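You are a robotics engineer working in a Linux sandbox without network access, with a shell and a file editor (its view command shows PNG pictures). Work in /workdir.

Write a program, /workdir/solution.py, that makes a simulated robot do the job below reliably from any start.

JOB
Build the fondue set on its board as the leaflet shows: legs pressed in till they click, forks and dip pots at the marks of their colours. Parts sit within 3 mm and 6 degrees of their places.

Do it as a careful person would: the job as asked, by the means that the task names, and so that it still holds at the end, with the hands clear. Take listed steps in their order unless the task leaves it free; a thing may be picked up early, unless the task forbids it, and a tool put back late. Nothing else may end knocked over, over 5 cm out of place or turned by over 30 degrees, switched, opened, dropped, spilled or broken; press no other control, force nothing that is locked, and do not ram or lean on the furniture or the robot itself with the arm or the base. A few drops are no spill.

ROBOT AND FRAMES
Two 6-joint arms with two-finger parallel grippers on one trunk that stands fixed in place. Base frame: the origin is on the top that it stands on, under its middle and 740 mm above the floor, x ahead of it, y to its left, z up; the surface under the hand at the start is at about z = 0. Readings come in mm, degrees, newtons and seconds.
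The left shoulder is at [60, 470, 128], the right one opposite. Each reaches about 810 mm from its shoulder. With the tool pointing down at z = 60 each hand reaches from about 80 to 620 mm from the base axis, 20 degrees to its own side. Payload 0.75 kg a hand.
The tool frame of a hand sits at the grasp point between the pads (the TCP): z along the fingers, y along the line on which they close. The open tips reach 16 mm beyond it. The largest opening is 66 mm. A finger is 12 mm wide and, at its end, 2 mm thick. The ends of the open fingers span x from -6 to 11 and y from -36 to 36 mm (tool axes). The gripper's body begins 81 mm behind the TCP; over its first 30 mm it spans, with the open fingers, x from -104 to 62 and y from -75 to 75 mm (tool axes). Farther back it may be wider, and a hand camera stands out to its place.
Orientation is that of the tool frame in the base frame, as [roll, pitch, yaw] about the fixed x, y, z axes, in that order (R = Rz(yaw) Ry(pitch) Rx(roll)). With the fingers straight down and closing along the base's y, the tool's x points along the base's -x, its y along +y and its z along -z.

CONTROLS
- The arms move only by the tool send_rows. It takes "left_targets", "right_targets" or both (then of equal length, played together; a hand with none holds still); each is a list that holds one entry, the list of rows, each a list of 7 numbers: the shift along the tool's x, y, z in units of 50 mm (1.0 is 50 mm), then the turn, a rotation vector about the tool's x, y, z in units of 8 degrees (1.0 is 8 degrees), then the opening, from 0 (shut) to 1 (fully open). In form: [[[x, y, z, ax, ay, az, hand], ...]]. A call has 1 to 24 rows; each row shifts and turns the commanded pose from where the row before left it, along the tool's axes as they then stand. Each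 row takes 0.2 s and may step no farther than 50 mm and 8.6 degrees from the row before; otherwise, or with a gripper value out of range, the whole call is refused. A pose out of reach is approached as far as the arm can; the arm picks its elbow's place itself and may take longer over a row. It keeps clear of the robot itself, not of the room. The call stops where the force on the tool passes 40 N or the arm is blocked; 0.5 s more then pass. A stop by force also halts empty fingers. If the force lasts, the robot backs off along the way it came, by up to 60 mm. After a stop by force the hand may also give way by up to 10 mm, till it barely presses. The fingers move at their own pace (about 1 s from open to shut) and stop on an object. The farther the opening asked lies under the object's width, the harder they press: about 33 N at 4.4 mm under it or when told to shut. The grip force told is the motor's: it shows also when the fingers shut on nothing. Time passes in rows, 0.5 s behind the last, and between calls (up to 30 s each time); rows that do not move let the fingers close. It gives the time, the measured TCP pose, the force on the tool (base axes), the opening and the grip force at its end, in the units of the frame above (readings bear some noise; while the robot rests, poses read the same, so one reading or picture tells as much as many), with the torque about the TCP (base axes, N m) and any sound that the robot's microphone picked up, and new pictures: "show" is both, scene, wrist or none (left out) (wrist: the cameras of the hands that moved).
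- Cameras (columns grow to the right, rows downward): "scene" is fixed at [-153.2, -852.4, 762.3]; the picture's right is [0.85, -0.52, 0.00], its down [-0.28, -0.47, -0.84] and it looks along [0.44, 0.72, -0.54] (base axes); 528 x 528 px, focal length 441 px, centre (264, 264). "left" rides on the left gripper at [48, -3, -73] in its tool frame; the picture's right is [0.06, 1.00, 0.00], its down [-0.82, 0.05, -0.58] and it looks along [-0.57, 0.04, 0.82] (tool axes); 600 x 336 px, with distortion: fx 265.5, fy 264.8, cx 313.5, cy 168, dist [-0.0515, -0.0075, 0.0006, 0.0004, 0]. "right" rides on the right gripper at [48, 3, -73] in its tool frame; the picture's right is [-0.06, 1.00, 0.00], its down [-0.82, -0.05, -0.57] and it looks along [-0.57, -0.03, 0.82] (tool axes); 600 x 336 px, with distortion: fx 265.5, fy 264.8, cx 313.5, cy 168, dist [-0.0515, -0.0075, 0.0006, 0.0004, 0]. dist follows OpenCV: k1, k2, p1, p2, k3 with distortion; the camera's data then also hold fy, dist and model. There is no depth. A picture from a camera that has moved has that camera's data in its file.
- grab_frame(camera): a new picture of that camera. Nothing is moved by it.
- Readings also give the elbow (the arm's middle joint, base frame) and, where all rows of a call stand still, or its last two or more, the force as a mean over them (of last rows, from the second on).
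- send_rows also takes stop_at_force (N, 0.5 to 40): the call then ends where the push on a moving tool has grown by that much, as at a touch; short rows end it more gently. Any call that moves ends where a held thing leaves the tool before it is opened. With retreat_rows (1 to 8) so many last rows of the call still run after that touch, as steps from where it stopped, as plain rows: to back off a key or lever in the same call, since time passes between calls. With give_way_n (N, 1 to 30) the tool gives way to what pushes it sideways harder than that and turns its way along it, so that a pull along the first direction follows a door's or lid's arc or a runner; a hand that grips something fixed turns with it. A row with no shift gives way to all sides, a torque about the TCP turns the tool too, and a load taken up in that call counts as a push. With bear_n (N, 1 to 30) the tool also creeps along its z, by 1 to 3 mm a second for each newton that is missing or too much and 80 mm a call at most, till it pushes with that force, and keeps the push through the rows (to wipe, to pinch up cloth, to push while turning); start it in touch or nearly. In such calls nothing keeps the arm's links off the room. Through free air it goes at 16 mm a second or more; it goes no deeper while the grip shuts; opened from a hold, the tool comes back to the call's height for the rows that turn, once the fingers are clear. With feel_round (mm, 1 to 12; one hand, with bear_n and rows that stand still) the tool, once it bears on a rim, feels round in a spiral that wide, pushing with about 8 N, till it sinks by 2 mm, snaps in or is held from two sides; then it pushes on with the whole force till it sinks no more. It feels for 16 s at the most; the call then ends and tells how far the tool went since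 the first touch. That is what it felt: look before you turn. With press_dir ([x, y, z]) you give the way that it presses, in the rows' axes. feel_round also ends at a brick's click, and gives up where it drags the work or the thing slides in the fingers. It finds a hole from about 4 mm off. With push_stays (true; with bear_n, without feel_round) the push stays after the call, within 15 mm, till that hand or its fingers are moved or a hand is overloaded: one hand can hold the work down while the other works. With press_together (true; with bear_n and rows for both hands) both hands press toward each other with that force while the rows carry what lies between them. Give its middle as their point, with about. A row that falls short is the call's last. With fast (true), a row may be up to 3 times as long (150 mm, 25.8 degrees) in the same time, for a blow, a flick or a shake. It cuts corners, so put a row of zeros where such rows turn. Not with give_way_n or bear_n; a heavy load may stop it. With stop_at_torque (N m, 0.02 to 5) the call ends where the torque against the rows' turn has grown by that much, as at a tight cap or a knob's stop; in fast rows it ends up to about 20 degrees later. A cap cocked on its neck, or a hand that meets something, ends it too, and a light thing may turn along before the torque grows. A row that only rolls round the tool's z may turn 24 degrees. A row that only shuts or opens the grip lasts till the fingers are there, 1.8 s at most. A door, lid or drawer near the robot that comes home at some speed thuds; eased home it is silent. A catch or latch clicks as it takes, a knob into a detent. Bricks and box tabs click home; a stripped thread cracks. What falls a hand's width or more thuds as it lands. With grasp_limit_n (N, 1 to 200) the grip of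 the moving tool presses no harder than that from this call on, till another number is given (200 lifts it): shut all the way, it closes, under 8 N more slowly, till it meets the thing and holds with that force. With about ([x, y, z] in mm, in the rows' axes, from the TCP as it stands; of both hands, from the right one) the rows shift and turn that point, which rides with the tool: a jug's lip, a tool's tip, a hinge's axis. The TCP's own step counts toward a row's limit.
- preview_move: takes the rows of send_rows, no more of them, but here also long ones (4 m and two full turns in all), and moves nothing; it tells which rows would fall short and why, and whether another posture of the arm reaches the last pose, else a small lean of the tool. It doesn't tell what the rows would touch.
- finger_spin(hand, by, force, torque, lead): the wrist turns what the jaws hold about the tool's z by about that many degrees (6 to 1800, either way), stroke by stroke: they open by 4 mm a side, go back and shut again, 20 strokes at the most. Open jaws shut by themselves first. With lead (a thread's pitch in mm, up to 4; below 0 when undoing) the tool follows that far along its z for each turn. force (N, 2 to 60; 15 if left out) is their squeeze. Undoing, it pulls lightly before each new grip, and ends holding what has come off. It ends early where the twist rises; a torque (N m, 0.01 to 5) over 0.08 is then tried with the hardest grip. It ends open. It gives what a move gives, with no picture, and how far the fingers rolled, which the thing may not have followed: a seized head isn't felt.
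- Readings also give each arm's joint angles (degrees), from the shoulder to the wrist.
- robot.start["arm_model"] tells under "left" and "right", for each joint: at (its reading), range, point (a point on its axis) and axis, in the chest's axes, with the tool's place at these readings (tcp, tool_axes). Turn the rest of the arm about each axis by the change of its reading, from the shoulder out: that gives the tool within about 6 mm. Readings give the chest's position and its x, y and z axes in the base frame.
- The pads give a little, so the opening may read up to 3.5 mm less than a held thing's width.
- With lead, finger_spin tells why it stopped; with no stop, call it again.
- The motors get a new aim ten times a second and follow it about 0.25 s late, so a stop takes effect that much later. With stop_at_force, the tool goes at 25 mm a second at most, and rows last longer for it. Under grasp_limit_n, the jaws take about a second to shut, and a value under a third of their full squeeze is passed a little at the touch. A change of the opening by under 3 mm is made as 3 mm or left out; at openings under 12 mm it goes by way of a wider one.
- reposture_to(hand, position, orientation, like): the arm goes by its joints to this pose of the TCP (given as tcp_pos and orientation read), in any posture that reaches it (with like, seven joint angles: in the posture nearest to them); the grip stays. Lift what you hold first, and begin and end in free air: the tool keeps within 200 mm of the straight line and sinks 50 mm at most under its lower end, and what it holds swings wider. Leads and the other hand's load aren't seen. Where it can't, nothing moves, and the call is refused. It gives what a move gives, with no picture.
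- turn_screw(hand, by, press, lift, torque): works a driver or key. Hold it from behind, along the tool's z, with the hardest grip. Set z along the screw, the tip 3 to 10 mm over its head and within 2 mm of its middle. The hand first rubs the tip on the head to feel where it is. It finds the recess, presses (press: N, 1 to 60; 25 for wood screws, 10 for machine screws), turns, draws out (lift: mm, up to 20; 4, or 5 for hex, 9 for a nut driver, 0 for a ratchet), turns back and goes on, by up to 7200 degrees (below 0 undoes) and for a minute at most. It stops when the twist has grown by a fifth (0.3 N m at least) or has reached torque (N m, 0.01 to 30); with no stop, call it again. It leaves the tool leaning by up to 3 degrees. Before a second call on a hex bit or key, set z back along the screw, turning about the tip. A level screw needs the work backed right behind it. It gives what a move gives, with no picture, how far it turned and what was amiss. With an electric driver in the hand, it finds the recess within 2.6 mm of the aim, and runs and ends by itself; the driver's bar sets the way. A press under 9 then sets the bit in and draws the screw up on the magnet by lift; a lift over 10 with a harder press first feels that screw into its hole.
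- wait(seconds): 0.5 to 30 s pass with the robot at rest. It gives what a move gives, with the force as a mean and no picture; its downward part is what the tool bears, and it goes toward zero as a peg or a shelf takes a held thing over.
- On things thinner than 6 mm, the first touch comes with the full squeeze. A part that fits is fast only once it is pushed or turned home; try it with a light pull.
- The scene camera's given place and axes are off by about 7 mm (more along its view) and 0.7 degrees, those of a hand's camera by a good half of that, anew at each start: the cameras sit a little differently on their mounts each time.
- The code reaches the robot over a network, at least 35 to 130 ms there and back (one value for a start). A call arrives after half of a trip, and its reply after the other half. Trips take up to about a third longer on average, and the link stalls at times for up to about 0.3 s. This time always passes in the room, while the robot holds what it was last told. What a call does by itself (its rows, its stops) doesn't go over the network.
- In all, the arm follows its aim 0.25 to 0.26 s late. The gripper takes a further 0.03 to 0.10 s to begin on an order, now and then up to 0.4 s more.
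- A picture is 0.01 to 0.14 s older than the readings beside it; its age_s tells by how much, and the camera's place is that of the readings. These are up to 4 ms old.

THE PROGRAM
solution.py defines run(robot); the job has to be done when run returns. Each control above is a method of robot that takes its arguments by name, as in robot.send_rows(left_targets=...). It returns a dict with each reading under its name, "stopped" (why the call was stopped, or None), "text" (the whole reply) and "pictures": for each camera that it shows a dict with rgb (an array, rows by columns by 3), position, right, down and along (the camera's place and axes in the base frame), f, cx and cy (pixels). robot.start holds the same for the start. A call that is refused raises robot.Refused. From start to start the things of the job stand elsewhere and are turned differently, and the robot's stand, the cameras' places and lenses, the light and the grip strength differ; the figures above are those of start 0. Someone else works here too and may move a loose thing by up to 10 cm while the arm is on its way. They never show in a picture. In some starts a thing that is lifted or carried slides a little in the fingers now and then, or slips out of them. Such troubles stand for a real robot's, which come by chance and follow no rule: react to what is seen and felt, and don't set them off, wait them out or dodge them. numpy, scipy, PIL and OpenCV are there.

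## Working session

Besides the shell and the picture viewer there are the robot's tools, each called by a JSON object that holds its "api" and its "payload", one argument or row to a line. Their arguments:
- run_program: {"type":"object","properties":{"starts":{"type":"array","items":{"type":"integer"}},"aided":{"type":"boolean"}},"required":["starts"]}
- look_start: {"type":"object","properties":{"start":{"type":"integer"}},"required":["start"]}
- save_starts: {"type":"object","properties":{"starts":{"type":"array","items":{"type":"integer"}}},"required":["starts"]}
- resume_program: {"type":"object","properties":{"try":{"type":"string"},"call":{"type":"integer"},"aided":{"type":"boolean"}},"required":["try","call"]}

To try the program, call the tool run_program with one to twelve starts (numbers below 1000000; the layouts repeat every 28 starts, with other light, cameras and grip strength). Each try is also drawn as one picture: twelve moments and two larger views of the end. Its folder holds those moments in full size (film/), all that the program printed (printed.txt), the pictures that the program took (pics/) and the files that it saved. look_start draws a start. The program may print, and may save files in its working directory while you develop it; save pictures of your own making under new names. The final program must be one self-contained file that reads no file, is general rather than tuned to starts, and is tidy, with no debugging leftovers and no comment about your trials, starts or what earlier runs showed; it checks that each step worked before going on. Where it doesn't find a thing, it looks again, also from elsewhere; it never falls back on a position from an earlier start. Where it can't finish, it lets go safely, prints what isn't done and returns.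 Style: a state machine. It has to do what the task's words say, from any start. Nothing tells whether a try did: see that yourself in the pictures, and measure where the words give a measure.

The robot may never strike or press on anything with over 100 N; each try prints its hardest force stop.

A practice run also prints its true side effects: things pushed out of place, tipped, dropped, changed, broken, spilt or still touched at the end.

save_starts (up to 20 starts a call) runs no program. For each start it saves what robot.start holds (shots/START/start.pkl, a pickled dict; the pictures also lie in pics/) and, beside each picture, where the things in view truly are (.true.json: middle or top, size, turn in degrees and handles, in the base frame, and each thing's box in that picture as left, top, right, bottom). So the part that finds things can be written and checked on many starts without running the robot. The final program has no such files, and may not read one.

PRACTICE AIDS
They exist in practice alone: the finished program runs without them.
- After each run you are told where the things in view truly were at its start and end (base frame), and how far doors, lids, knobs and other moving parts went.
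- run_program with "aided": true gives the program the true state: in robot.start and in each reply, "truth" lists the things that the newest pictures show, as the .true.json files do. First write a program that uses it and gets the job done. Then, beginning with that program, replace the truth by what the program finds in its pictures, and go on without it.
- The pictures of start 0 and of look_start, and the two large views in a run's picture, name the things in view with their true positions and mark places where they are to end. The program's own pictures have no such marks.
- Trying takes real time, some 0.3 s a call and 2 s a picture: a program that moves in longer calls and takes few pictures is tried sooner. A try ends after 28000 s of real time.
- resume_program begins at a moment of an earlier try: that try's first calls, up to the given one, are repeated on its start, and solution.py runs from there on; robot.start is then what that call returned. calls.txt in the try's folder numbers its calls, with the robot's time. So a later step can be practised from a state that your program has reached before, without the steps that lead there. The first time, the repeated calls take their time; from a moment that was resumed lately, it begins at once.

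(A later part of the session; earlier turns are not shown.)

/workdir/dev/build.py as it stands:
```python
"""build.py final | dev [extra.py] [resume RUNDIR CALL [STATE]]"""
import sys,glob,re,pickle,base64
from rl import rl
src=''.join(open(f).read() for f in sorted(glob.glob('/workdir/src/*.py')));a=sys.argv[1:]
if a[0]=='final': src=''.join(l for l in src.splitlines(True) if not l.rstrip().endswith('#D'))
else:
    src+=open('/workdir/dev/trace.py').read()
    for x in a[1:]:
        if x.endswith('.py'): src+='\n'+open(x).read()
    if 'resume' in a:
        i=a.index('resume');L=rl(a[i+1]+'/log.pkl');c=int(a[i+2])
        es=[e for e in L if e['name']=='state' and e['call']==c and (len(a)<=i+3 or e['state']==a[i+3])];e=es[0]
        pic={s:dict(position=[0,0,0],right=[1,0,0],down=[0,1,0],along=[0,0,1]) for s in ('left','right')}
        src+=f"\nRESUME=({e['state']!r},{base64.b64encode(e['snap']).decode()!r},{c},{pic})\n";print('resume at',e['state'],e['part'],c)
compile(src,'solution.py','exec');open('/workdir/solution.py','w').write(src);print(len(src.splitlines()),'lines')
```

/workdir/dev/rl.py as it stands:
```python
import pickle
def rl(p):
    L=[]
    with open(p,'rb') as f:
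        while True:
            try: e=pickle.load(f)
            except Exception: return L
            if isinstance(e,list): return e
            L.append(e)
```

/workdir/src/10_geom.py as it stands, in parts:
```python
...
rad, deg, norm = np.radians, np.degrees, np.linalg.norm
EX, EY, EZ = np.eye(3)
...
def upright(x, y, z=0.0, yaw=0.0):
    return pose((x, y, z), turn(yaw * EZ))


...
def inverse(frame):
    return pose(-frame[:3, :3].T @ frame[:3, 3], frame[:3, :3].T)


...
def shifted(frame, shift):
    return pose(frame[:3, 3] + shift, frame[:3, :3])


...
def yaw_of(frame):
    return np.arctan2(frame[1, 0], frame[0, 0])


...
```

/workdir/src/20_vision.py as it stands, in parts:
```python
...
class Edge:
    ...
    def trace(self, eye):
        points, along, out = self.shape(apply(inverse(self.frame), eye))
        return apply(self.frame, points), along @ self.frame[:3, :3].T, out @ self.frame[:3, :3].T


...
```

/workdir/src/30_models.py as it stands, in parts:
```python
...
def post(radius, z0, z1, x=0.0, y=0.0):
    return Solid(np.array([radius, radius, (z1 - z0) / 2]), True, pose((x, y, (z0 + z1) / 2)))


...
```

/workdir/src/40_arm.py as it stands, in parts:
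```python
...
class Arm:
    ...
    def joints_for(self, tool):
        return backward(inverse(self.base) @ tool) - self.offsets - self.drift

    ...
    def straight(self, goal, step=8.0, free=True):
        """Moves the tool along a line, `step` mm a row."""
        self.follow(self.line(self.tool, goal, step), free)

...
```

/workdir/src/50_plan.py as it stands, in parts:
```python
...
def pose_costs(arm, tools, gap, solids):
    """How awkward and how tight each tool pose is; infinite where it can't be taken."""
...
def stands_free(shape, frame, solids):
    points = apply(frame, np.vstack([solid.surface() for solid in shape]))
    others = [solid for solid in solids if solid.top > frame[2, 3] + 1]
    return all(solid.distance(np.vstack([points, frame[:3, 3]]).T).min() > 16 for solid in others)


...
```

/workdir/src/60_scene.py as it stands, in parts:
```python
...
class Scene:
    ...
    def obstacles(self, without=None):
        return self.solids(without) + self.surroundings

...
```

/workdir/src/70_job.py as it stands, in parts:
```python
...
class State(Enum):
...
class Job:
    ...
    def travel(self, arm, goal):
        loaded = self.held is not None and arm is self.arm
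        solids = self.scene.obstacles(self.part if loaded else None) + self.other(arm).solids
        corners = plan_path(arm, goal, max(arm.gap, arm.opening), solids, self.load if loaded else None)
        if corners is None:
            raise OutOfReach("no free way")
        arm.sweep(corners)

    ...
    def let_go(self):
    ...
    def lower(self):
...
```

{"api": "run_program", "payload": {
  "starts": [79,80,81,82,83,86,88,105],
  "aided": true
}}

```text
start 79: the program ran to its end; ended at 1102 s after 696 calls; force stops 0; side effects: none; picture: runs/027_start79/film.png
truly, at the start (base frame, mm): red fondue fork middle [322.0, 548.0, 106.0], turned -96.0 degrees; yellow fondue fork middle [376.0, 582.0, 106.0], turned -96.0 degrees; green fondue fork middle [371.0, 542.0, 106.0], turned -96.0 degrees; blue fondue fork middle [276.0, 593.0, 106.0], turned -96.0 degrees; white fondue fork middle [272.0, 553.0, 106.0], turned -96.0 degrees; purple fondue fork middle [326.0, 587.0, 106.0], turned -96.0 degrees; trivet ring middle [294.0, 346.0, 21.0], turned -88.0 degrees; spirit burner middle [593.0, 397.0, 18.0], turned 95.0 degrees; brass snuffer middle [520.0, 313.0, 12.0], turned -99.0 degrees; fondue pot middle [257.0, -391.0, 32.0], turned -159.0 degrees; fondue pot lid middle [625.0, -407.0, 20.0], turned -80.0 degrees; green dip pot middle [482.0, -304.0, 19.0], turned 100.0 degrees; yellow dip pot middle [147.0, -173.0, 19.0], turned -96.0 degrees; blue dip pot middle [403.0, -229.0, 19.0], turned -158.0 degrees; burner stand leg middle [257.0, 510.0, 53.0], turned -96.0 degrees; burner stand leg middle [317.0, 504.0, 53.0], turned -96.0 degrees
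truly, at the end (base frame, mm): red fondue fork middle [270.0, 224.0, 109.0], turned 135.0 degrees; yellow fondue fork middle [321.0, 224.0, 109.0], turned 134.0 degrees; green fondue fork middle [370.0, 225.0, 109.0], turned 119.0 degrees; blue fondue fork middle [271.0, 184.0, 109.0], turned 179.0 degrees; white fondue fork middle [321.0, 184.0, 109.0], turned 149.0 degrees; purple fondue fork middle [371.0, 184.0, 109.0], turned -16.0 degrees; trivet ring middle [320.0, 49.0, 96.0], turned 150.0 degrees; spirit burner middle [319.0, 50.0, 29.0], turned 50.0 degrees; brass snuffer middle [319.0, 51.0, 52.0], turned -131.0 degrees; fondue pot middle [350.0, 51.0, 124.0], turned -90.0 degrees; fondue pot lid middle [321.0, 51.0, 168.0], turned -31.0 degrees; green dip pot middle [253.0, -105.0, 30.0], turned 109.0 degrees; yellow dip pot middle [321.0, -104.0, 30.0], turned -126.0 degrees; blue dip pot middle [389.0, -104.0, 30.0], turned -133.0 degrees; burner stand leg middle [287.0, 107.0, 56.0], turned -135.0 degrees; burner stand leg middle [287.0, -7.0, 56.0], turned 122.0 degrees
Trouble with the snuffer: not seated.

start 80: the program ran to its end; ended at 1357 s after 812 calls; force stops 0; side effects: none; picture: runs/027_start80/film.png
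truly, at the start (base frame, mm): red fondue fork middle [344.0, 669.0, 106.0], turned -73.0 degrees; yellow fondue fork middle [381.0, 722.0, 106.0], turned -73.0 degrees; green fondue fork middle [392.0, 683.0, 106.0], turned -73.0 degrees; blue fondue fork middle [285.0, 693.0, 106.0], turned -73.0 degrees; white fondue fork middle [296.0, 654.0, 106.0], turned -73.0 degrees; purple fondue fork middle [333.0, 707.0, 106.0], turned -73.0 degrees; trivet ring middle [328.0, 475.0, 21.0], turned -92.0 degrees; spirit burner middle [485.0, 319.0, 18.0], turned -179.0 degrees; brass snuffer middle [462.0, 432.0, 12.0], turned -173.0 degrees; fondue pot middle [196.0, -271.0, 32.0], turned -173.0 degrees; fondue pot lid middle [568.0, -186.0, 20.0], turned 71.0 degrees; green dip pot middle [404.0, -139.0, 19.0], turned -148.0 degrees; yellow dip pot middle [111.0, -9.0, 19.0], turned 145.0 degrees; blue dip pot middle [291.0, -106.0, 19.0], turned -107.0 degrees; burner stand leg middle [300.0, 609.0, 53.0], turned -73.0 degrees; burner stand leg middle [357.0, 627.0, 53.0], turned -73.0 degrees
truly, at the end (base frame, mm): red fondue fork middle [270.0, 324.0, 109.0], turned 167.0 degrees; yellow fondue fork middle [321.0, 324.0, 109.0], turned 167.0 degrees; green fondue fork middle [371.0, 324.0, 109.0], turned 120.0 degrees; blue fondue fork middle [271.0, 284.0, 109.0], turned -164.0 degrees; white fondue fork middle [321.0, 284.0, 109.0], turned 151.0 degrees; purple fondue fork middle [370.0, 284.0, 109.0], turned -30.0 degrees; trivet ring middle [320.0, 151.0, 96.0], turned 150.0 degrees; fondue pot middle [349.0, 150.0, 124.0], turned -89.0 degrees; fondue pot lid middle [319.0, 150.0, 168.0], turned 145.0 degrees; green dip pot middle [251.0, -4.0, 30.0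], turned -164.0 degrees; yellow dip pot middle [320.0, -6.0, 30.0], turned 40.0 degrees; blue dip pot middle [387.0, -5.0, 30.0], turned -95.0 degrees; burner stand leg middle [287.0, 93.0, 56.0], turned 114.0 degrees; ring rest middle [328.0, 475.0, 9.0], turned -92.0 degrees; fork drying rack middle [344.0, 671.0, 64.0], turned -73.0 degrees; fondue board middle [320.0, 150.0, 66.0], turned -90.0 degrees
Trouble with the pot: not seated.

start 81: the program ran to its end; ended at 1225 s after 748 calls; force stops 0; side effects: none; picture: runs/027_start81/film.png
truly, at the start (base frame, mm): red fondue fork middle [215.0, 665.0, 106.0], turned -118.0 degrees; yellow fondue fork middle [278.0, 676.0, 106.0], turned -118.0 degrees; green fondue fork middle [259.0, 641.0, 106.0], turned -118.0 degrees; blue fondue fork middle [190.0, 723.0, 106.0], turned -118.0 degrees; white fondue fork middle [171.0, 688.0, 106.0], turned -118.0 degrees; purple fondue fork middle [234.0, 700.0, 106.0], turned -118.0 degrees; trivet ring middle [277.0, 464.0, 21.0], turned -88.0 degrees; spirit burner middle [430.0, 476.0, 18.0], turned 43.0 degrees; brass snuffer middle [424.0, 593.0, 12.0], turned 154.0 degrees; fondue pot middle [225.0, -287.0, 32.0], turned 169.0 degrees; fondue pot lid middle [546.0, -285.0, 20.0], turned -88.0 degrees; green dip pot middle [498.0, -128.0, 19.0], turned -73.0 degrees; yellow dip pot middle [108.0, -19.0, 19.0], turned 36.0 degrees; blue dip pot middle [385.0, -123.0, 19.0], turned 0.0 degrees; burner stand leg middle [141.0, 654.0, 53.0], turned -118.0 degrees; burner stand leg middle [194.0, 626.0, 53.0], turned -118.0 degrees
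truly, at the end (base frame, mm): red fondue fork middle [271.0, 324.0, 109.0], turned 120.0 degrees; yellow fondue fork middle [320.0, 325.0, 109.0], turned 120.0 degrees; green fondue fork middle [370.0, 325.0, 109.0], turned 120.0 degrees; blue fondue fork middle [270.0, 285.0, 109.0], turned 150.0 degrees; white fondue fork middle [320.0, 285.0, 109.0], turned 135.0 degrees; purple fondue fork middle [370.0, 284.0, 109.0], turned 122.0 degrees; trivet ring middle [320.0, 149.0, 96.0], turned 150.0 degrees; fondue pot middle [349.0, 150.0, 124.0], turned -89.0 degrees; fondue pot lid middle [320.0, 150.0, 168.0], turned -106.0 degrees; green dip pot middle [253.0, -5.0, 30.0], turned -115.0 degrees; yellow dip pot middle [321.0, -5.0, 30.0], turned -55.0 degrees; blue dip pot middle [388.0, -4.0, 30.0], turned -16.0 degrees; burner stand leg middle [287.0, 207.0, 56.0], turned -136.0 degrees; ring rest middle [277.0, 464.0, 9.0], turned -87.0 degrees; fork drying rack middle [215.0, 665.0, 64.0], turned -118.0 degrees; fondue board middle [320.0, 150.0, 66.0], turned -90.0 degrees
Stopped in CARRY: stopped in row 6 (left hand): the held thing left the tool; the commanded pose is now the measured one
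Trouble with the burner: stopped.
Stopped in CARRY: stopped in row 8 (left hand): the held thing left the tool; the commanded pose is now the measured one
Trouble with the burner: stopped.
Stopped in LIFT: stopped in row 7 (left hand): the held thing left the tool; the commanded pose is now the measured one
Trouble with the trivet ring: stopped.
Trouble with the pot: not where it was.

start 82: the program ran to its end; ended at 1239 s after 764 calls; force stops 0; side effects: none; picture: runs/027_start82/film.png
truly, at the start (base frame, mm): red fondue fork middle [215.0, 653.0, 106.0], turned -106.0 degrees; yellow fondue fork middle [274.0, 677.0, 106.0], turned -106.0 degrees; green fondue fork middle [263.0, 639.0, 106.0], turned -106.0 degrees; blue fondue fork middle [178.0, 706.0, 106.0], turned -106.0 degrees; white fondue fork middle [167.0, 667.0, 106.0], turned -106.0 degrees; purple fondue fork middle [226.0, 692.0, 106.0], turned -106.0 degrees; trivet ring middle [324.0, 452.0, 21.0], turned -82.0 degrees; spirit burner middle [521.0, 149.0, 18.0], turned 0.0 degrees; brass snuffer middle [532.0, 473.0, 12.0], turned 83.0 degrees; fondue pot middle [290.0, -271.0, 32.0], turned -136.0 degrees; fondue pot lid middle [521.0, -322.0, 20.0], turned -68.0 degrees; green dip pot middle [540.0, -81.0, 19.0], turned 149.0 degrees; yellow dip pot middle [131.0, -97.0, 19.0], turned -90.0 degrees; blue dip pot middle [367.0, -98.0, 19.0], turned -81.0 degrees; burner stand leg middle [145.0, 628.0, 53.0], turned -106.0 degrees; burner stand leg middle [202.0, 611.0, 53.0], turned -106.0 degrees
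truly, at the end (base frame, mm): red fondue fork middle [270.0, 324.0, 109.0], turned 105.0 degrees; yellow fondue fork middle [320.0, 325.0, 109.0], turned 105.0 degrees; green fondue fork middle [370.0, 325.0, 109.0], turned 120.0 degrees; blue fondue fork middle [271.0, 284.0, 109.0], turned 158.0 degrees; white fondue fork middle [320.0, 285.0, 109.0], turned 166.0 degrees; purple fondue fork middle [371.0, 286.0, 109.0], turned 154.0 degrees; trivet ring middle [320.0, 150.0, 96.0], turned 150.0 degrees; fondue pot middle [348.0, 149.0, 124.0], turned -90.0 degrees; fondue pot lid middle [320.0, 150.0, 168.0], turned 34.0 degrees; green dip pot middle [252.0, -6.0, 30.0], turned 133.0 degrees; yellow dip pot middle [321.0, -4.0, 30.0], turned -109.0 degrees; blue dip pot middle [389.0, -5.0, 30.0], turned -48.0 degrees; burner stand leg middle [287.0, 207.0, 56.0], turned -145.0 degrees; ring rest middle [324.0, 452.0, 9.0], turned -82.0 degrees; fork drying rack middle [216.0, 654.0, 64.0], turned -106.0 degrees; fondue board middle [320.0, 150.0, 66.0], turned -90.0 degrees
Stopped in LIFT: stopped in row 8 (left hand): the held thing left the tool; the commanded pose is now the measured one
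Trouble with the burner: stopped.
Trouble with the snuffer: not where it was.

start 83: the program ran to its end; ended at 1194 s after 703 calls; force stops 0; side effects: none; picture: runs/027_start83/film.png
truly, at the start (base frame, mm): red fondue fork middle [328.0, 479.0, 106.0], turned -101.0 degrees; yellow fondue fork middle [384.0, 511.0, 106.0], turned -101.0 degrees; green fondue fork middle [378.0, 472.0, 106.0], turned -100.0 degrees; blue fondue fork middle [285.0, 526.0, 106.0], turned -102.0 degrees; white fondue fork middle [279.0, 486.0, 106.0], turned -102.0 degrees; purple fondue fork middle [334.0, 519.0, 106.0], turned -100.0 degrees; trivet ring middle [187.0, 285.0, 21.0], turned -100.0 degrees; spirit burner middle [486.0, 403.0, 18.0], turned 71.0 degrees; brass snuffer middle [533.0, 213.0, 12.0], turned -35.0 degrees; fondue pot middle [312.0, -499.0, 32.0], turned -30.0 degrees; fondue pot lid middle [557.0, -467.0, 20.0], turned -80.0 degrees; green dip pot middle [434.0, -317.0, 19.0], turned -103.0 degrees; yellow dip pot middle [121.0, -164.0, 19.0], turned 151.0 degrees; blue dip pot middle [292.0, -326.0, 19.0], turned 44.0 degrees; burner stand leg middle [263.0, 444.0, 53.0], turned -99.0 degrees; burner stand leg middle [322.0, 436.0, 53.0], turned -99.0 degrees
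truly, at the end (base frame, mm): red fondue fork middle [270.0, 124.0, 109.0], turned 178.0 degrees; yellow fondue fork middle [320.0, 124.0, 109.0], turned 177.0 degrees; green fondue fork middle [370.0, 125.0, 109.0], turned 117.0 degrees; blue fondue fork middle [271.0, 84.0, 109.0], turned -154.0 degrees; white fondue fork middle [320.0, 85.0, 109.0], turned 128.0 degrees; purple fondue fork middle [369.0, 85.0, 109.0], turned -62.0 degrees; trivet ring middle [321.0, -50.0, 96.0], turned -90.0 degrees; spirit burner middle [321.0, -50.0, 29.0], turned 18.0 degrees; brass snuffer middle [320.0, -51.0, 52.0], turned -82.0 degrees; fondue pot middle [348.0, -49.0, 124.0], turned -87.0 degrees; fondue pot lid middle [320.0, -50.0, 168.0], turned -20.0 degrees; green dip pot middle [251.0, -205.0, 30.0], turned -149.0 degrees; yellow dip pot middle [319.0, -206.0, 30.0], turned 117.0 degrees; blue dip pot middle [388.0, -204.0, 30.0], turned 69.0 degrees; burner stand leg middle [287.0, 7.0, 56.0], turned -134.0 degrees; burner stand leg middle [287.0, -107.0, 56.0], turned 103.0 degrees
Stopped in CARRY: stopped in row 7 (right hand): the held thing left the tool; the commanded pose is now the measured one
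Trouble with the pot: stopped.

start 86: the program ran to its end; ended at 1391 s after 808 calls; force stops 0; side effects: none; picture: runs/027_start86/film.png
truly, at the start (base frame, mm): red fondue fork middle [326.0, 616.0, 106.0], turned -90.0 degrees; yellow fondue fork middle [376.0, 656.0, 106.0], turned -90.0 degrees; green fondue fork middle [376.0, 616.0, 106.0], turned -90.0 degrees; blue fondue fork middle [276.0, 657.0, 106.0], turned -90.0 degrees; white fondue fork middle [276.0, 617.0, 106.0], turned -90.0 degrees; purple fondue fork middle [326.0, 656.0, 106.0], turned -90.0 degrees; trivet ring middle [274.0, 458.0, 21.0], turned -92.0 degrees; spirit burner middle [607.0, 508.0, 18.0], turned -86.0 degrees; fondue pot middle [223.0, -339.0, 32.0], turned 6.0 degrees; fondue pot lid middle [548.0, -239.0, 20.0], turned 82.0 degrees; green dip pot middle [414.0, -160.0, 19.0], turned -27.0 degrees; yellow dip pot middle [188.0, -168.0, 19.0], turned 67.0 degrees; blue dip pot middle [330.0, -131.0, 19.0], turned -99.0 degrees; burner stand leg middle [266.0, 573.0, 53.0], turned -90.0 degrees; burner stand leg middle [326.0, 572.0, 53.0], turned -90.0 degrees; burner stand leg middle [386.0, 572.0, 53.0], turned -90.0 degrees
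truly, at the end (base frame, mm): red fondue fork middle [271.0, 324.0, 109.0], turned 135.0 degrees; yellow fondue fork middle [320.0, 325.0, 109.0], turned 135.0 degrees; green fondue fork middle [371.0, 324.0, 109.0], turned 119.0 degrees; blue fondue fork middle [270.0, 285.0, 109.0], turned -165.0 degrees; white fondue fork middle [321.0, 284.0, 109.0], turned 150.0 degrees; purple fondue fork middle [370.0, 285.0, 109.0], turned 137.0 degrees; trivet ring middle [320.0, 150.0, 96.0], turned -90.0 degrees; fondue pot middle [350.0, 151.0, 124.0], turned -89.0 degrees; fondue pot lid middle [321.0, 150.0, 168.0], turned 130.0 degrees; green dip pot middle [252.0, -5.0, 30.0], turned 7.0 degrees; yellow dip pot middle [321.0, -4.0, 30.0], turned 36.0 degrees; blue dip pot middle [388.0, -4.0, 30.0], turned -99.0 degrees; burner stand leg middle [287.0, 93.0, 56.0], turned 116.0 degrees; fork drying rack middle [328.0, 619.0, 64.0], turned -90.0 degrees; ring rest middle [274.0, 458.0, 9.0], turned -92.0 degrees; fondue board middle [320.0, 150.0, 66.0], turned -90.0 degrees
Trouble with the lid: not where it was.

start 88: the program ran to its end; ended at 1270 s after 805 calls; force stops 0; side effects: none; picture: runs/027_start88/film.png
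truly, at the start (base frame, mm): red fondue fork middle [287.0, 319.0, 106.0], turned -90.0 degrees; yellow fondue fork middle [337.0, 358.0, 106.0], turned -90.0 degrees; green fondue fork middle [337.0, 318.0, 106.0], turned -90.0 degrees; blue fondue fork middle [237.0, 359.0, 106.0], turned -90.0 degrees; white fondue fork middle [237.0, 319.0, 106.0], turned -90.0 degrees; purple fondue fork middle [287.0, 359.0, 106.0], turned -90.0 degrees; trivet ring middle [245.0, 152.0, 21.0], turned -98.0 degrees; brass snuffer middle [417.0, 492.0, 12.0], turned 12.0 degrees; fondue pot middle [285.0, -584.0, 32.0], turned -2.0 degrees; fondue pot lid middle [550.0, -611.0, 20.0], turned -72.0 degrees; green dip pot middle [418.0, -464.0, 19.0], turned -110.0 degrees; yellow dip pot middle [149.0, -268.0, 19.0], turned 111.0 degrees; blue dip pot middle [314.0, -407.0, 19.0], turned -66.0 degrees; burner stand leg middle [227.0, 275.0, 53.0], turned -90.0 degrees; burner stand leg middle [287.0, 275.0, 53.0], turned -90.0 degrees; burner stand leg middle [347.0, 274.0, 53.0], turned -90.0 degrees
truly, at the end (base frame, mm): red fondue fork middle [270.0, 24.0, 109.0], turned -104.0 degrees; yellow fondue fork middle [321.0, 24.0, 109.0], turned -120.0 degrees; green fondue fork middle [370.0, 24.0, 109.0], turned 120.0 degrees; blue fondue fork middle [270.0, -16.0, 109.0], turned -134.0 degrees; white fondue fork middle [321.0, -16.0, 109.0], turned 166.0 degrees; purple fondue fork middle [369.0, -16.0, 109.0], turned -59.0 degrees; trivet ring middle [320.0, -150.0, 96.0], turned -90.0 degrees; spirit burner middle [320.0, -150.0, 29.0], turned 23.0 degrees; fondue pot middle [350.0, -149.0, 124.0], turned -90.0 degrees; fondue pot lid middle [321.0, -149.0,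 168.0], turned -10.0 degrees; green dip pot middle [252.0, -305.0, 30.0], turned -126.0 degrees; yellow dip pot middle [321.0, -305.0, 30.0], turned 66.0 degrees; blue dip pot middle [387.0, -304.0, 30.0], turned -42.0 degrees; burner stand leg middle [287.0, -93.0, 56.0], turned 100.0 degrees; burner stand leg middle [287.0, -207.0, 56.0], turned 88.0 degrees; burner stand leg middle [386.0, -150.0, 56.0], turned 128.0 degrees
Trouble with the snuffer: not seated.

start 105: the program ran to its end; ended at 1308 s after 795 calls; force stops 0; side effects: none; picture: runs/027_start105/film.png
truly, at the start (base frame, mm): red fondue fork middle [372.0, 311.0, 106.0], turned -72.0 degrees; yellow fondue fork middle [408.0, 364.0, 106.0], turned -72.0 degrees; green fondue fork middle [420.0, 326.0, 106.0], turned -72.0 degrees; blue fondue fork middle [312.0, 334.0, 106.0], turned -72.0 degrees; white fondue fork middle [325.0, 296.0, 106.0], turned -72.0 degrees; purple fondue fork middle [360.0, 349.0, 106.0], turned -72.0 degrees; trivet ring middle [250.0, 109.0, 21.0], turned -102.0 degrees; spirit burner middle [525.0, 124.0, 18.0], turned -171.0 degrees; brass snuffer middle [385.0, 121.0, 12.0], turned -87.0 degrees; fondue pot middle [165.0, -649.0, 32.0], turned 165.0 degrees; fondue pot lid middle [626.0, -585.0, 20.0], turned -26.0 degrees; green dip pot middle [416.0, -541.0, 19.0], turned 102.0 degrees; yellow dip pot middle [223.0, -484.0, 19.0], turned -66.0 degrees; blue dip pot middle [321.0, -468.0, 19.0], turned -75.0 degrees; burner stand leg middle [328.0, 251.0, 53.0], turned -72.0 degrees; burner stand leg middle [386.0, 269.0, 53.0], turned -72.0 degrees
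truly, at the end (base frame, mm): red fondue fork middle [271.0, -25.0, 109.0], turned -121.0 degrees; yellow fondue fork middle [320.0, -25.0, 109.0], turned -105.0 degrees; green fondue fork middle [371.0, -25.0, 109.0], turned 133.0 degrees; blue fondue fork middle [270.0, -66.0, 109.0], turned -121.0 degrees; white fondue fork middle [320.0, -64.0, 109.0], turned 166.0 degrees; purple fondue fork middle [371.0, -65.0, 109.0], turned -59.0 degrees; trivet ring middle [320.0, -200.0, 96.0], turned -90.0 degrees; spirit burner middle [319.0, -199.0, 29.0], turned 105.0 degrees; brass snuffer middle [319.0, -200.0, 52.0], turned -170.0 degrees; fondue pot middle [349.0, -201.0, 124.0], turned -90.0 degrees; fondue pot lid middle [320.0, -199.0, 168.0], turned 19.0 degrees; green dip pot middle [252.0, -355.0, 30.0], turned 144.0 degrees; yellow dip pot middle [320.0, -354.0, 30.0], turned -21.0 degrees; blue dip pot middle [389.0, -355.0, 30.0], turned 0.0 degrees; burner stand leg middle [287.0, -257.0, 56.0], turned 135.0 degrees; fork drying rack middle [371.0, 314.0, 64.0], turned -73.0 degrees
```

```bash
cd /workdir; for r in runs/027_*; do echo "== $r"; grep "failed\|halt\|Traceback\|jam \|sighted" $r/trace.txt | sed 's/scores=.*//; s/fit=\[\[.*m/m/' | cut -c1-130; grep "verify" $r/trace.txt | awk '{gsub(/\[/," ");gsub(/\]/," "); for(i=1;i<=NF;i++) if($i=="miss="){x=$(i+1);y=$(i+2); d=sqrt(x*x+y*y); if(d>1.6) print "   big:",$0}}' | cut -c1-120; tail -1 $r/trace.txt; done
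```

```text
== runs/027_start105
209 379   jam part=leg 1 jams=1
   big: 222 398   verify part=leg 1 miss=  0.94 -1.37  0.29  0.16  0.03 -0.    heard=  
rss 234 MB cpu 79
== runs/027_start79
133 245   failed part=snuffer reason=not seated
   big: 133 245   verify part=snuffer miss=  0.63 -2.16 -0.02  0.01  0.01 -0.    heard=  
rss 239 MB cpu 64
== runs/027_start80
379 654   failed part=pot reason=not seated
   big: 341 586   verify part=pot miss=  0.86 -1.53  1.66  0.06  0.11 -1.09  heard=  
   big: 379 654   verify part=pot miss=  2.02  1.38  0.89 -0.05  0.08  1.1   heard=  
rss 235 MB cpu 85
== runs/027_start81
78 156   halt reason=stopped in row 6 (left hand): the held thing left the tool; the commanded pose is now the measured one
78 156   failed part=burner reason=stopped
99 192   halt reason=stopped in row 8 (left hand): the held thing left the tool; the commanded pose is now the measured one
99 192   failed part=burner reason=stopped
324 542   halt reason=stopped in row 7 (left hand): the held thing left the tool; the commanded pose is now the measured one
324 542   failed part=trivet ring reason=stopped
368 631   failed part=pot reason=not where it was
rss 238 MB cpu 81
== runs/027_start82
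75 155   halt reason=stopped in row 8 (left hand): the held thing left the tool; the commanded pose is now the measured one
75 155   failed part=burner reason=stopped
113 213   failed part=snuffer reason=not where it was
rss 234 MB cpu 75
== runs/027_start83
296 544   jam part=trivet ring jams=1
336 608   halt reason=stopped in row 7 (right hand): the held thing left the tool; the commanded pose is now the measured one
336 608   failed part=pot reason=stopped
558 956   jam part=white fork jams=1
rss 235 MB cpu 66
== runs/027_start86
492 888   failed part=lid reason=not where it was
rss 287 MB cpu 83
== runs/027_start88
179 316   failed part=snuffer reason=not seated
235 398   jam part=leg 1 jams=1
   big: 179 316   verify part=snuffer miss=  2.46  0.35 -0.08 -0.06  0.01 -0.    heard=  
rss 240 MB cpu 78
```

```bash
cd /workdir && grep -H "failed" runs/0{18,21,22,24,27}_*/trace.txt | sed 's/runs\///; s/\/trace.txt:[0-9]* [0-9]* *failed part=/ /; s/reason=//' | awk '{r=$1; $1=""; a[$0]=a[$0]" "substr(r,1,3)"/"substr(r,10)} END{for(k in a) print k":"a[k]}' | sort | cut -c1-200
```

```text
 blue dip pot not seated: 021/62
 burner not where it was: 018/38 021/67 022/65 024/74
 burner stopped: 021/62 021/65 027/81 027/81 027/82
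 green dip pot it doesn't go down: 018/28
 green dip pot stopped: 018/49 018/49 018/49 018/49 018/49 018/49 018/49 018/49
 leg 1 not seated: 018/30 024/71
 leg 3 not seated: 018/30
 lid it doesn't go down: 018/38 018/49 018/54
 lid not where it was: 021/56 024/73 027/86
 pot not seated: 027/80
 pot not seen at its place: 024/77
 pot not where it was: 018/30 022/57 024/76 027/81
 pot stopped: 021/65 027/83
 purple fork it doesn't go down: 018/38 018/38 018/38 018/49 018/49 018/49 018/54 018/54 018/54 024/77
 purple fork not seen at its place: 018/38 018/49 018/54 024/77
 purple fork not where it was: 024/77
 snuffer not seated: 022/63 024/76 024/78 027/79 027/88
 snuffer not where it was: 021/69 027/82
 snuffer stopped: 021/57 022/62
 trivet ring it doesn't go down: 021/62
 trivet ring stopped: 021/59 021/62 022/69 022/69 022/69 022/69 022/69 022/69 022/69 022/69 022/69 022/69 022/69 022/69 022/69 024/75 027/81
 white fork it doesn't go down: 018/32 018/32 018/32 021/62 021/62
 white fork not seated: 018/30 021/59 021/62 021/62
 white fork not seen at its place: 018/32
 white fork not where it was: 018/32 018/32 018/32 018/32 021/62 021/62 021/62 021/62
 yellow dip pot not where it was: 024/77
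 yellow dip pot stopped: 018/49 018/49 018/49 018/49 018/49 018/49 018/49 018/49
```

```bash
cd /workdir && export OMP_NUM_THREADS=1 OPENBLAS_NUM_THREADS=1; grep "===== [A-Z]* trivet\|plan part=trivet" runs/027_start79/trace.txt runs/027_start88/trace.txt | cut -c1-170
cat > tmp/x_ring.py <<'EOF'
def experiment(job):
    arm, part = job.arm, job.part
    solids = job.scene.obstacles(part)
    spots = [upright(x, y, 0) for x in range(-200, 260, 20) for y in range(-440, 600, 20)]
    spots = [s for s in spots if stands_free([post(82, 0, 6)], s, solids)]
    spots.sort(key=lambda s: norm((s - job.transfer.origin)[:2, 3]))
    for s in spots:
        goal = upright(*s[:2, 3], 14, yaw_of(part.frame) + 0.3)
        if np.isfinite(pose_costs(arm, [goal @ inverse(job.held)], 44, solids)[0]):
            break
    trace("spot", None, goal=goal)
    job.travel(arm, arm.joints_for(shifted(goal, 30 * EZ) @ inverse(job.held)))
    arm.straight(goal @ inverse(job.held))
    job.let_go()
    state = State.SEARCH
    while state is not None and not (state is State.PLAN and job.part.name == "pot"):
        trace("state", None, state=state, job=job)
        try:
            state = getattr(job, state.name.lower())()
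        except Halted as reason:
            trace("halt", None, reason=str(reason))
            state = State.RECOVER
EOF
```

```text
runs/027_start79/trace.txt:310 507   ===== PLAN trivet ring cpu 32
runs/027_start79/trace.txt:310 507 l plan part=trivet ring cost=0.39 style=(1, 0) angle=0 steps=16 goal=[ 0.   0.  93.5] final=True
runs/027_start79/trace.txt:310 507   ===== APPROACH trivet ring cpu 32
runs/027_start79/trace.txt:314 518   ===== GRASP trivet ring cpu 32
runs/027_start79/trace.txt:322 526   ===== LIFT trivet ring cpu 33
runs/027_start79/trace.txt:324 528   ===== CARRY trivet ring cpu 33
runs/027_start79/trace.txt:327 536   ===== ALIGN trivet ring cpu 33
runs/027_start79/trace.txt:335 547   ===== LOWER trivet ring cpu 35
runs/027_start79/trace.txt:337 550   ===== RELEASE trivet ring cpu 35
runs/027_start79/trace.txt:339 554   ===== VERIFY trivet ring cpu 35
runs/027_start79/trace.txt:340 554   ===== CHOOSE trivet ring cpu 35
runs/027_start88/trace.txt:431 704   ===== PLAN trivet ring cpu 45
runs/027_start88/trace.txt:431 704 r plan part=trivet ring cost=1.71 style=(-1, 20) angle=180 steps=0 goal=[ 0.   0.  93.5] final=True
runs/027_start88/trace.txt:431 704   ===== APPROACH trivet ring cpu 45
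runs/027_start88/trace.txt:434 712   ===== GRASP trivet ring cpu 45
runs/027_start88/trace.txt:441 717   ===== LIFT trivet ring cpu 45
runs/027_start88/trace.txt:443 719   ===== CARRY trivet ring cpu 46
runs/027_start88/trace.txt:446 730   ===== ALIGN trivet ring cpu 47
runs/027_start88/trace.txt:458 747   ===== LOWER trivet ring cpu 50
runs/027_start88/trace.txt:460 749   ===== RELEASE trivet ring cpu 50
runs/027_start88/trace.txt:462 753   ===== VERIFY trivet ring cpu 50
runs/027_start88/trace.txt:463 753   ===== CHOOSE trivet ring cpu 50
```

```bash
cd /workdir && export OMP_NUM_THREADS=1 OPENBLAS_NUM_THREADS=1 && python3 dev/build.py dev tmp/x_ring.py resume runs/027_start79 324 CARRY
```

```text
resume at CARRY trivet ring 324
1973 lines
```

{"api": "resume_program", "payload": {
  "try": "027_start79",
  "call": 324,
  "aided": true
}}

```text
start 79: the program ran to its end; ended at 688 s after 103 calls; force stops 0; side effects: none; picture: runs/028_start79/film.png
truly, at the start (base frame, mm): red fondue fork middle [322.0, 548.0, 106.0], turned -96.0 degrees; yellow fondue fork middle [376.0, 582.0, 106.0], turned -96.0 degrees; green fondue fork middle [371.0, 542.0, 106.0], turned -96.0 degrees; blue fondue fork middle [276.0, 593.0, 106.0], turned -96.0 degrees; white fondue fork middle [272.0, 553.0, 106.0], turned -96.0 degrees; purple fondue fork middle [326.0, 587.0, 106.0], turned -96.0 degrees; trivet ring middle [294.0, 346.0, 21.0], turned -88.0 degrees; spirit burner middle [593.0, 397.0, 18.0], turned 95.0 degrees; brass snuffer middle [520.0, 313.0, 12.0], turned -99.0 degrees; fondue pot middle [257.0, -391.0, 32.0], turned -159.0 degrees; fondue pot lid middle [625.0, -407.0, 20.0], turned -80.0 degrees; green dip pot middle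 [482.0, -304.0, 19.0], turned 100.0 degrees; yellow dip pot middle [147.0, -173.0, 19.0], turned -96.0 degrees; blue dip pot middle [403.0, -229.0, 19.0], turned -158.0 degrees; burner stand leg middle [257.0, 510.0, 53.0], turned -96.0 degrees; burner stand leg middle [317.0, 504.0, 53.0], turned -96.0 degrees
truly, at the end (base frame, mm): red fondue fork middle [320.0, 548.0, 106.0], turned -97.0 degrees; white fondue fork middle [271.0, 553.0, 106.0], turned -97.0 degrees; purple fondue fork middle [325.0, 587.0, 106.0], turned -97.0 degrees; trivet ring middle [320.0, 50.0, 96.0], turned -90.0 degrees; spirit burner middle [319.0, 50.0, 29.0], turned 50.0 degrees; brass snuffer middle [319.0, 51.0, 52.0], turned -131.0 degrees; fondue pot middle [257.0, -391.0, 32.0], turned -159.0 degrees; fondue pot lid middle [625.0, -407.0, 20.0], turned -80.0 degrees; green dip pot middle [482.0, -304.0, 19.0], turned 100.0 degrees; yellow dip pot middle [147.0, -173.0, 19.0], turned -96.0 degrees; blue dip pot middle [403.0, -229.0, 19.0], turned -158.0 degrees; burner stand leg middle [287.0, 107.0, 56.0], turned -135.0 degrees; burner stand leg middle [287.0, -7.0, 56.0], turned 122.0 degrees; burner stand leg middle [386.0, 50.0, 56.0], turned 163.0 degrees; fondue board middle [320.0, 50.0, 66.0], turned -90.0 degrees; fondue leaflet middle [602.0, -18.0, 133.0], turned -86.0 degrees
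Trouble with the trivet ring: not seated.
```

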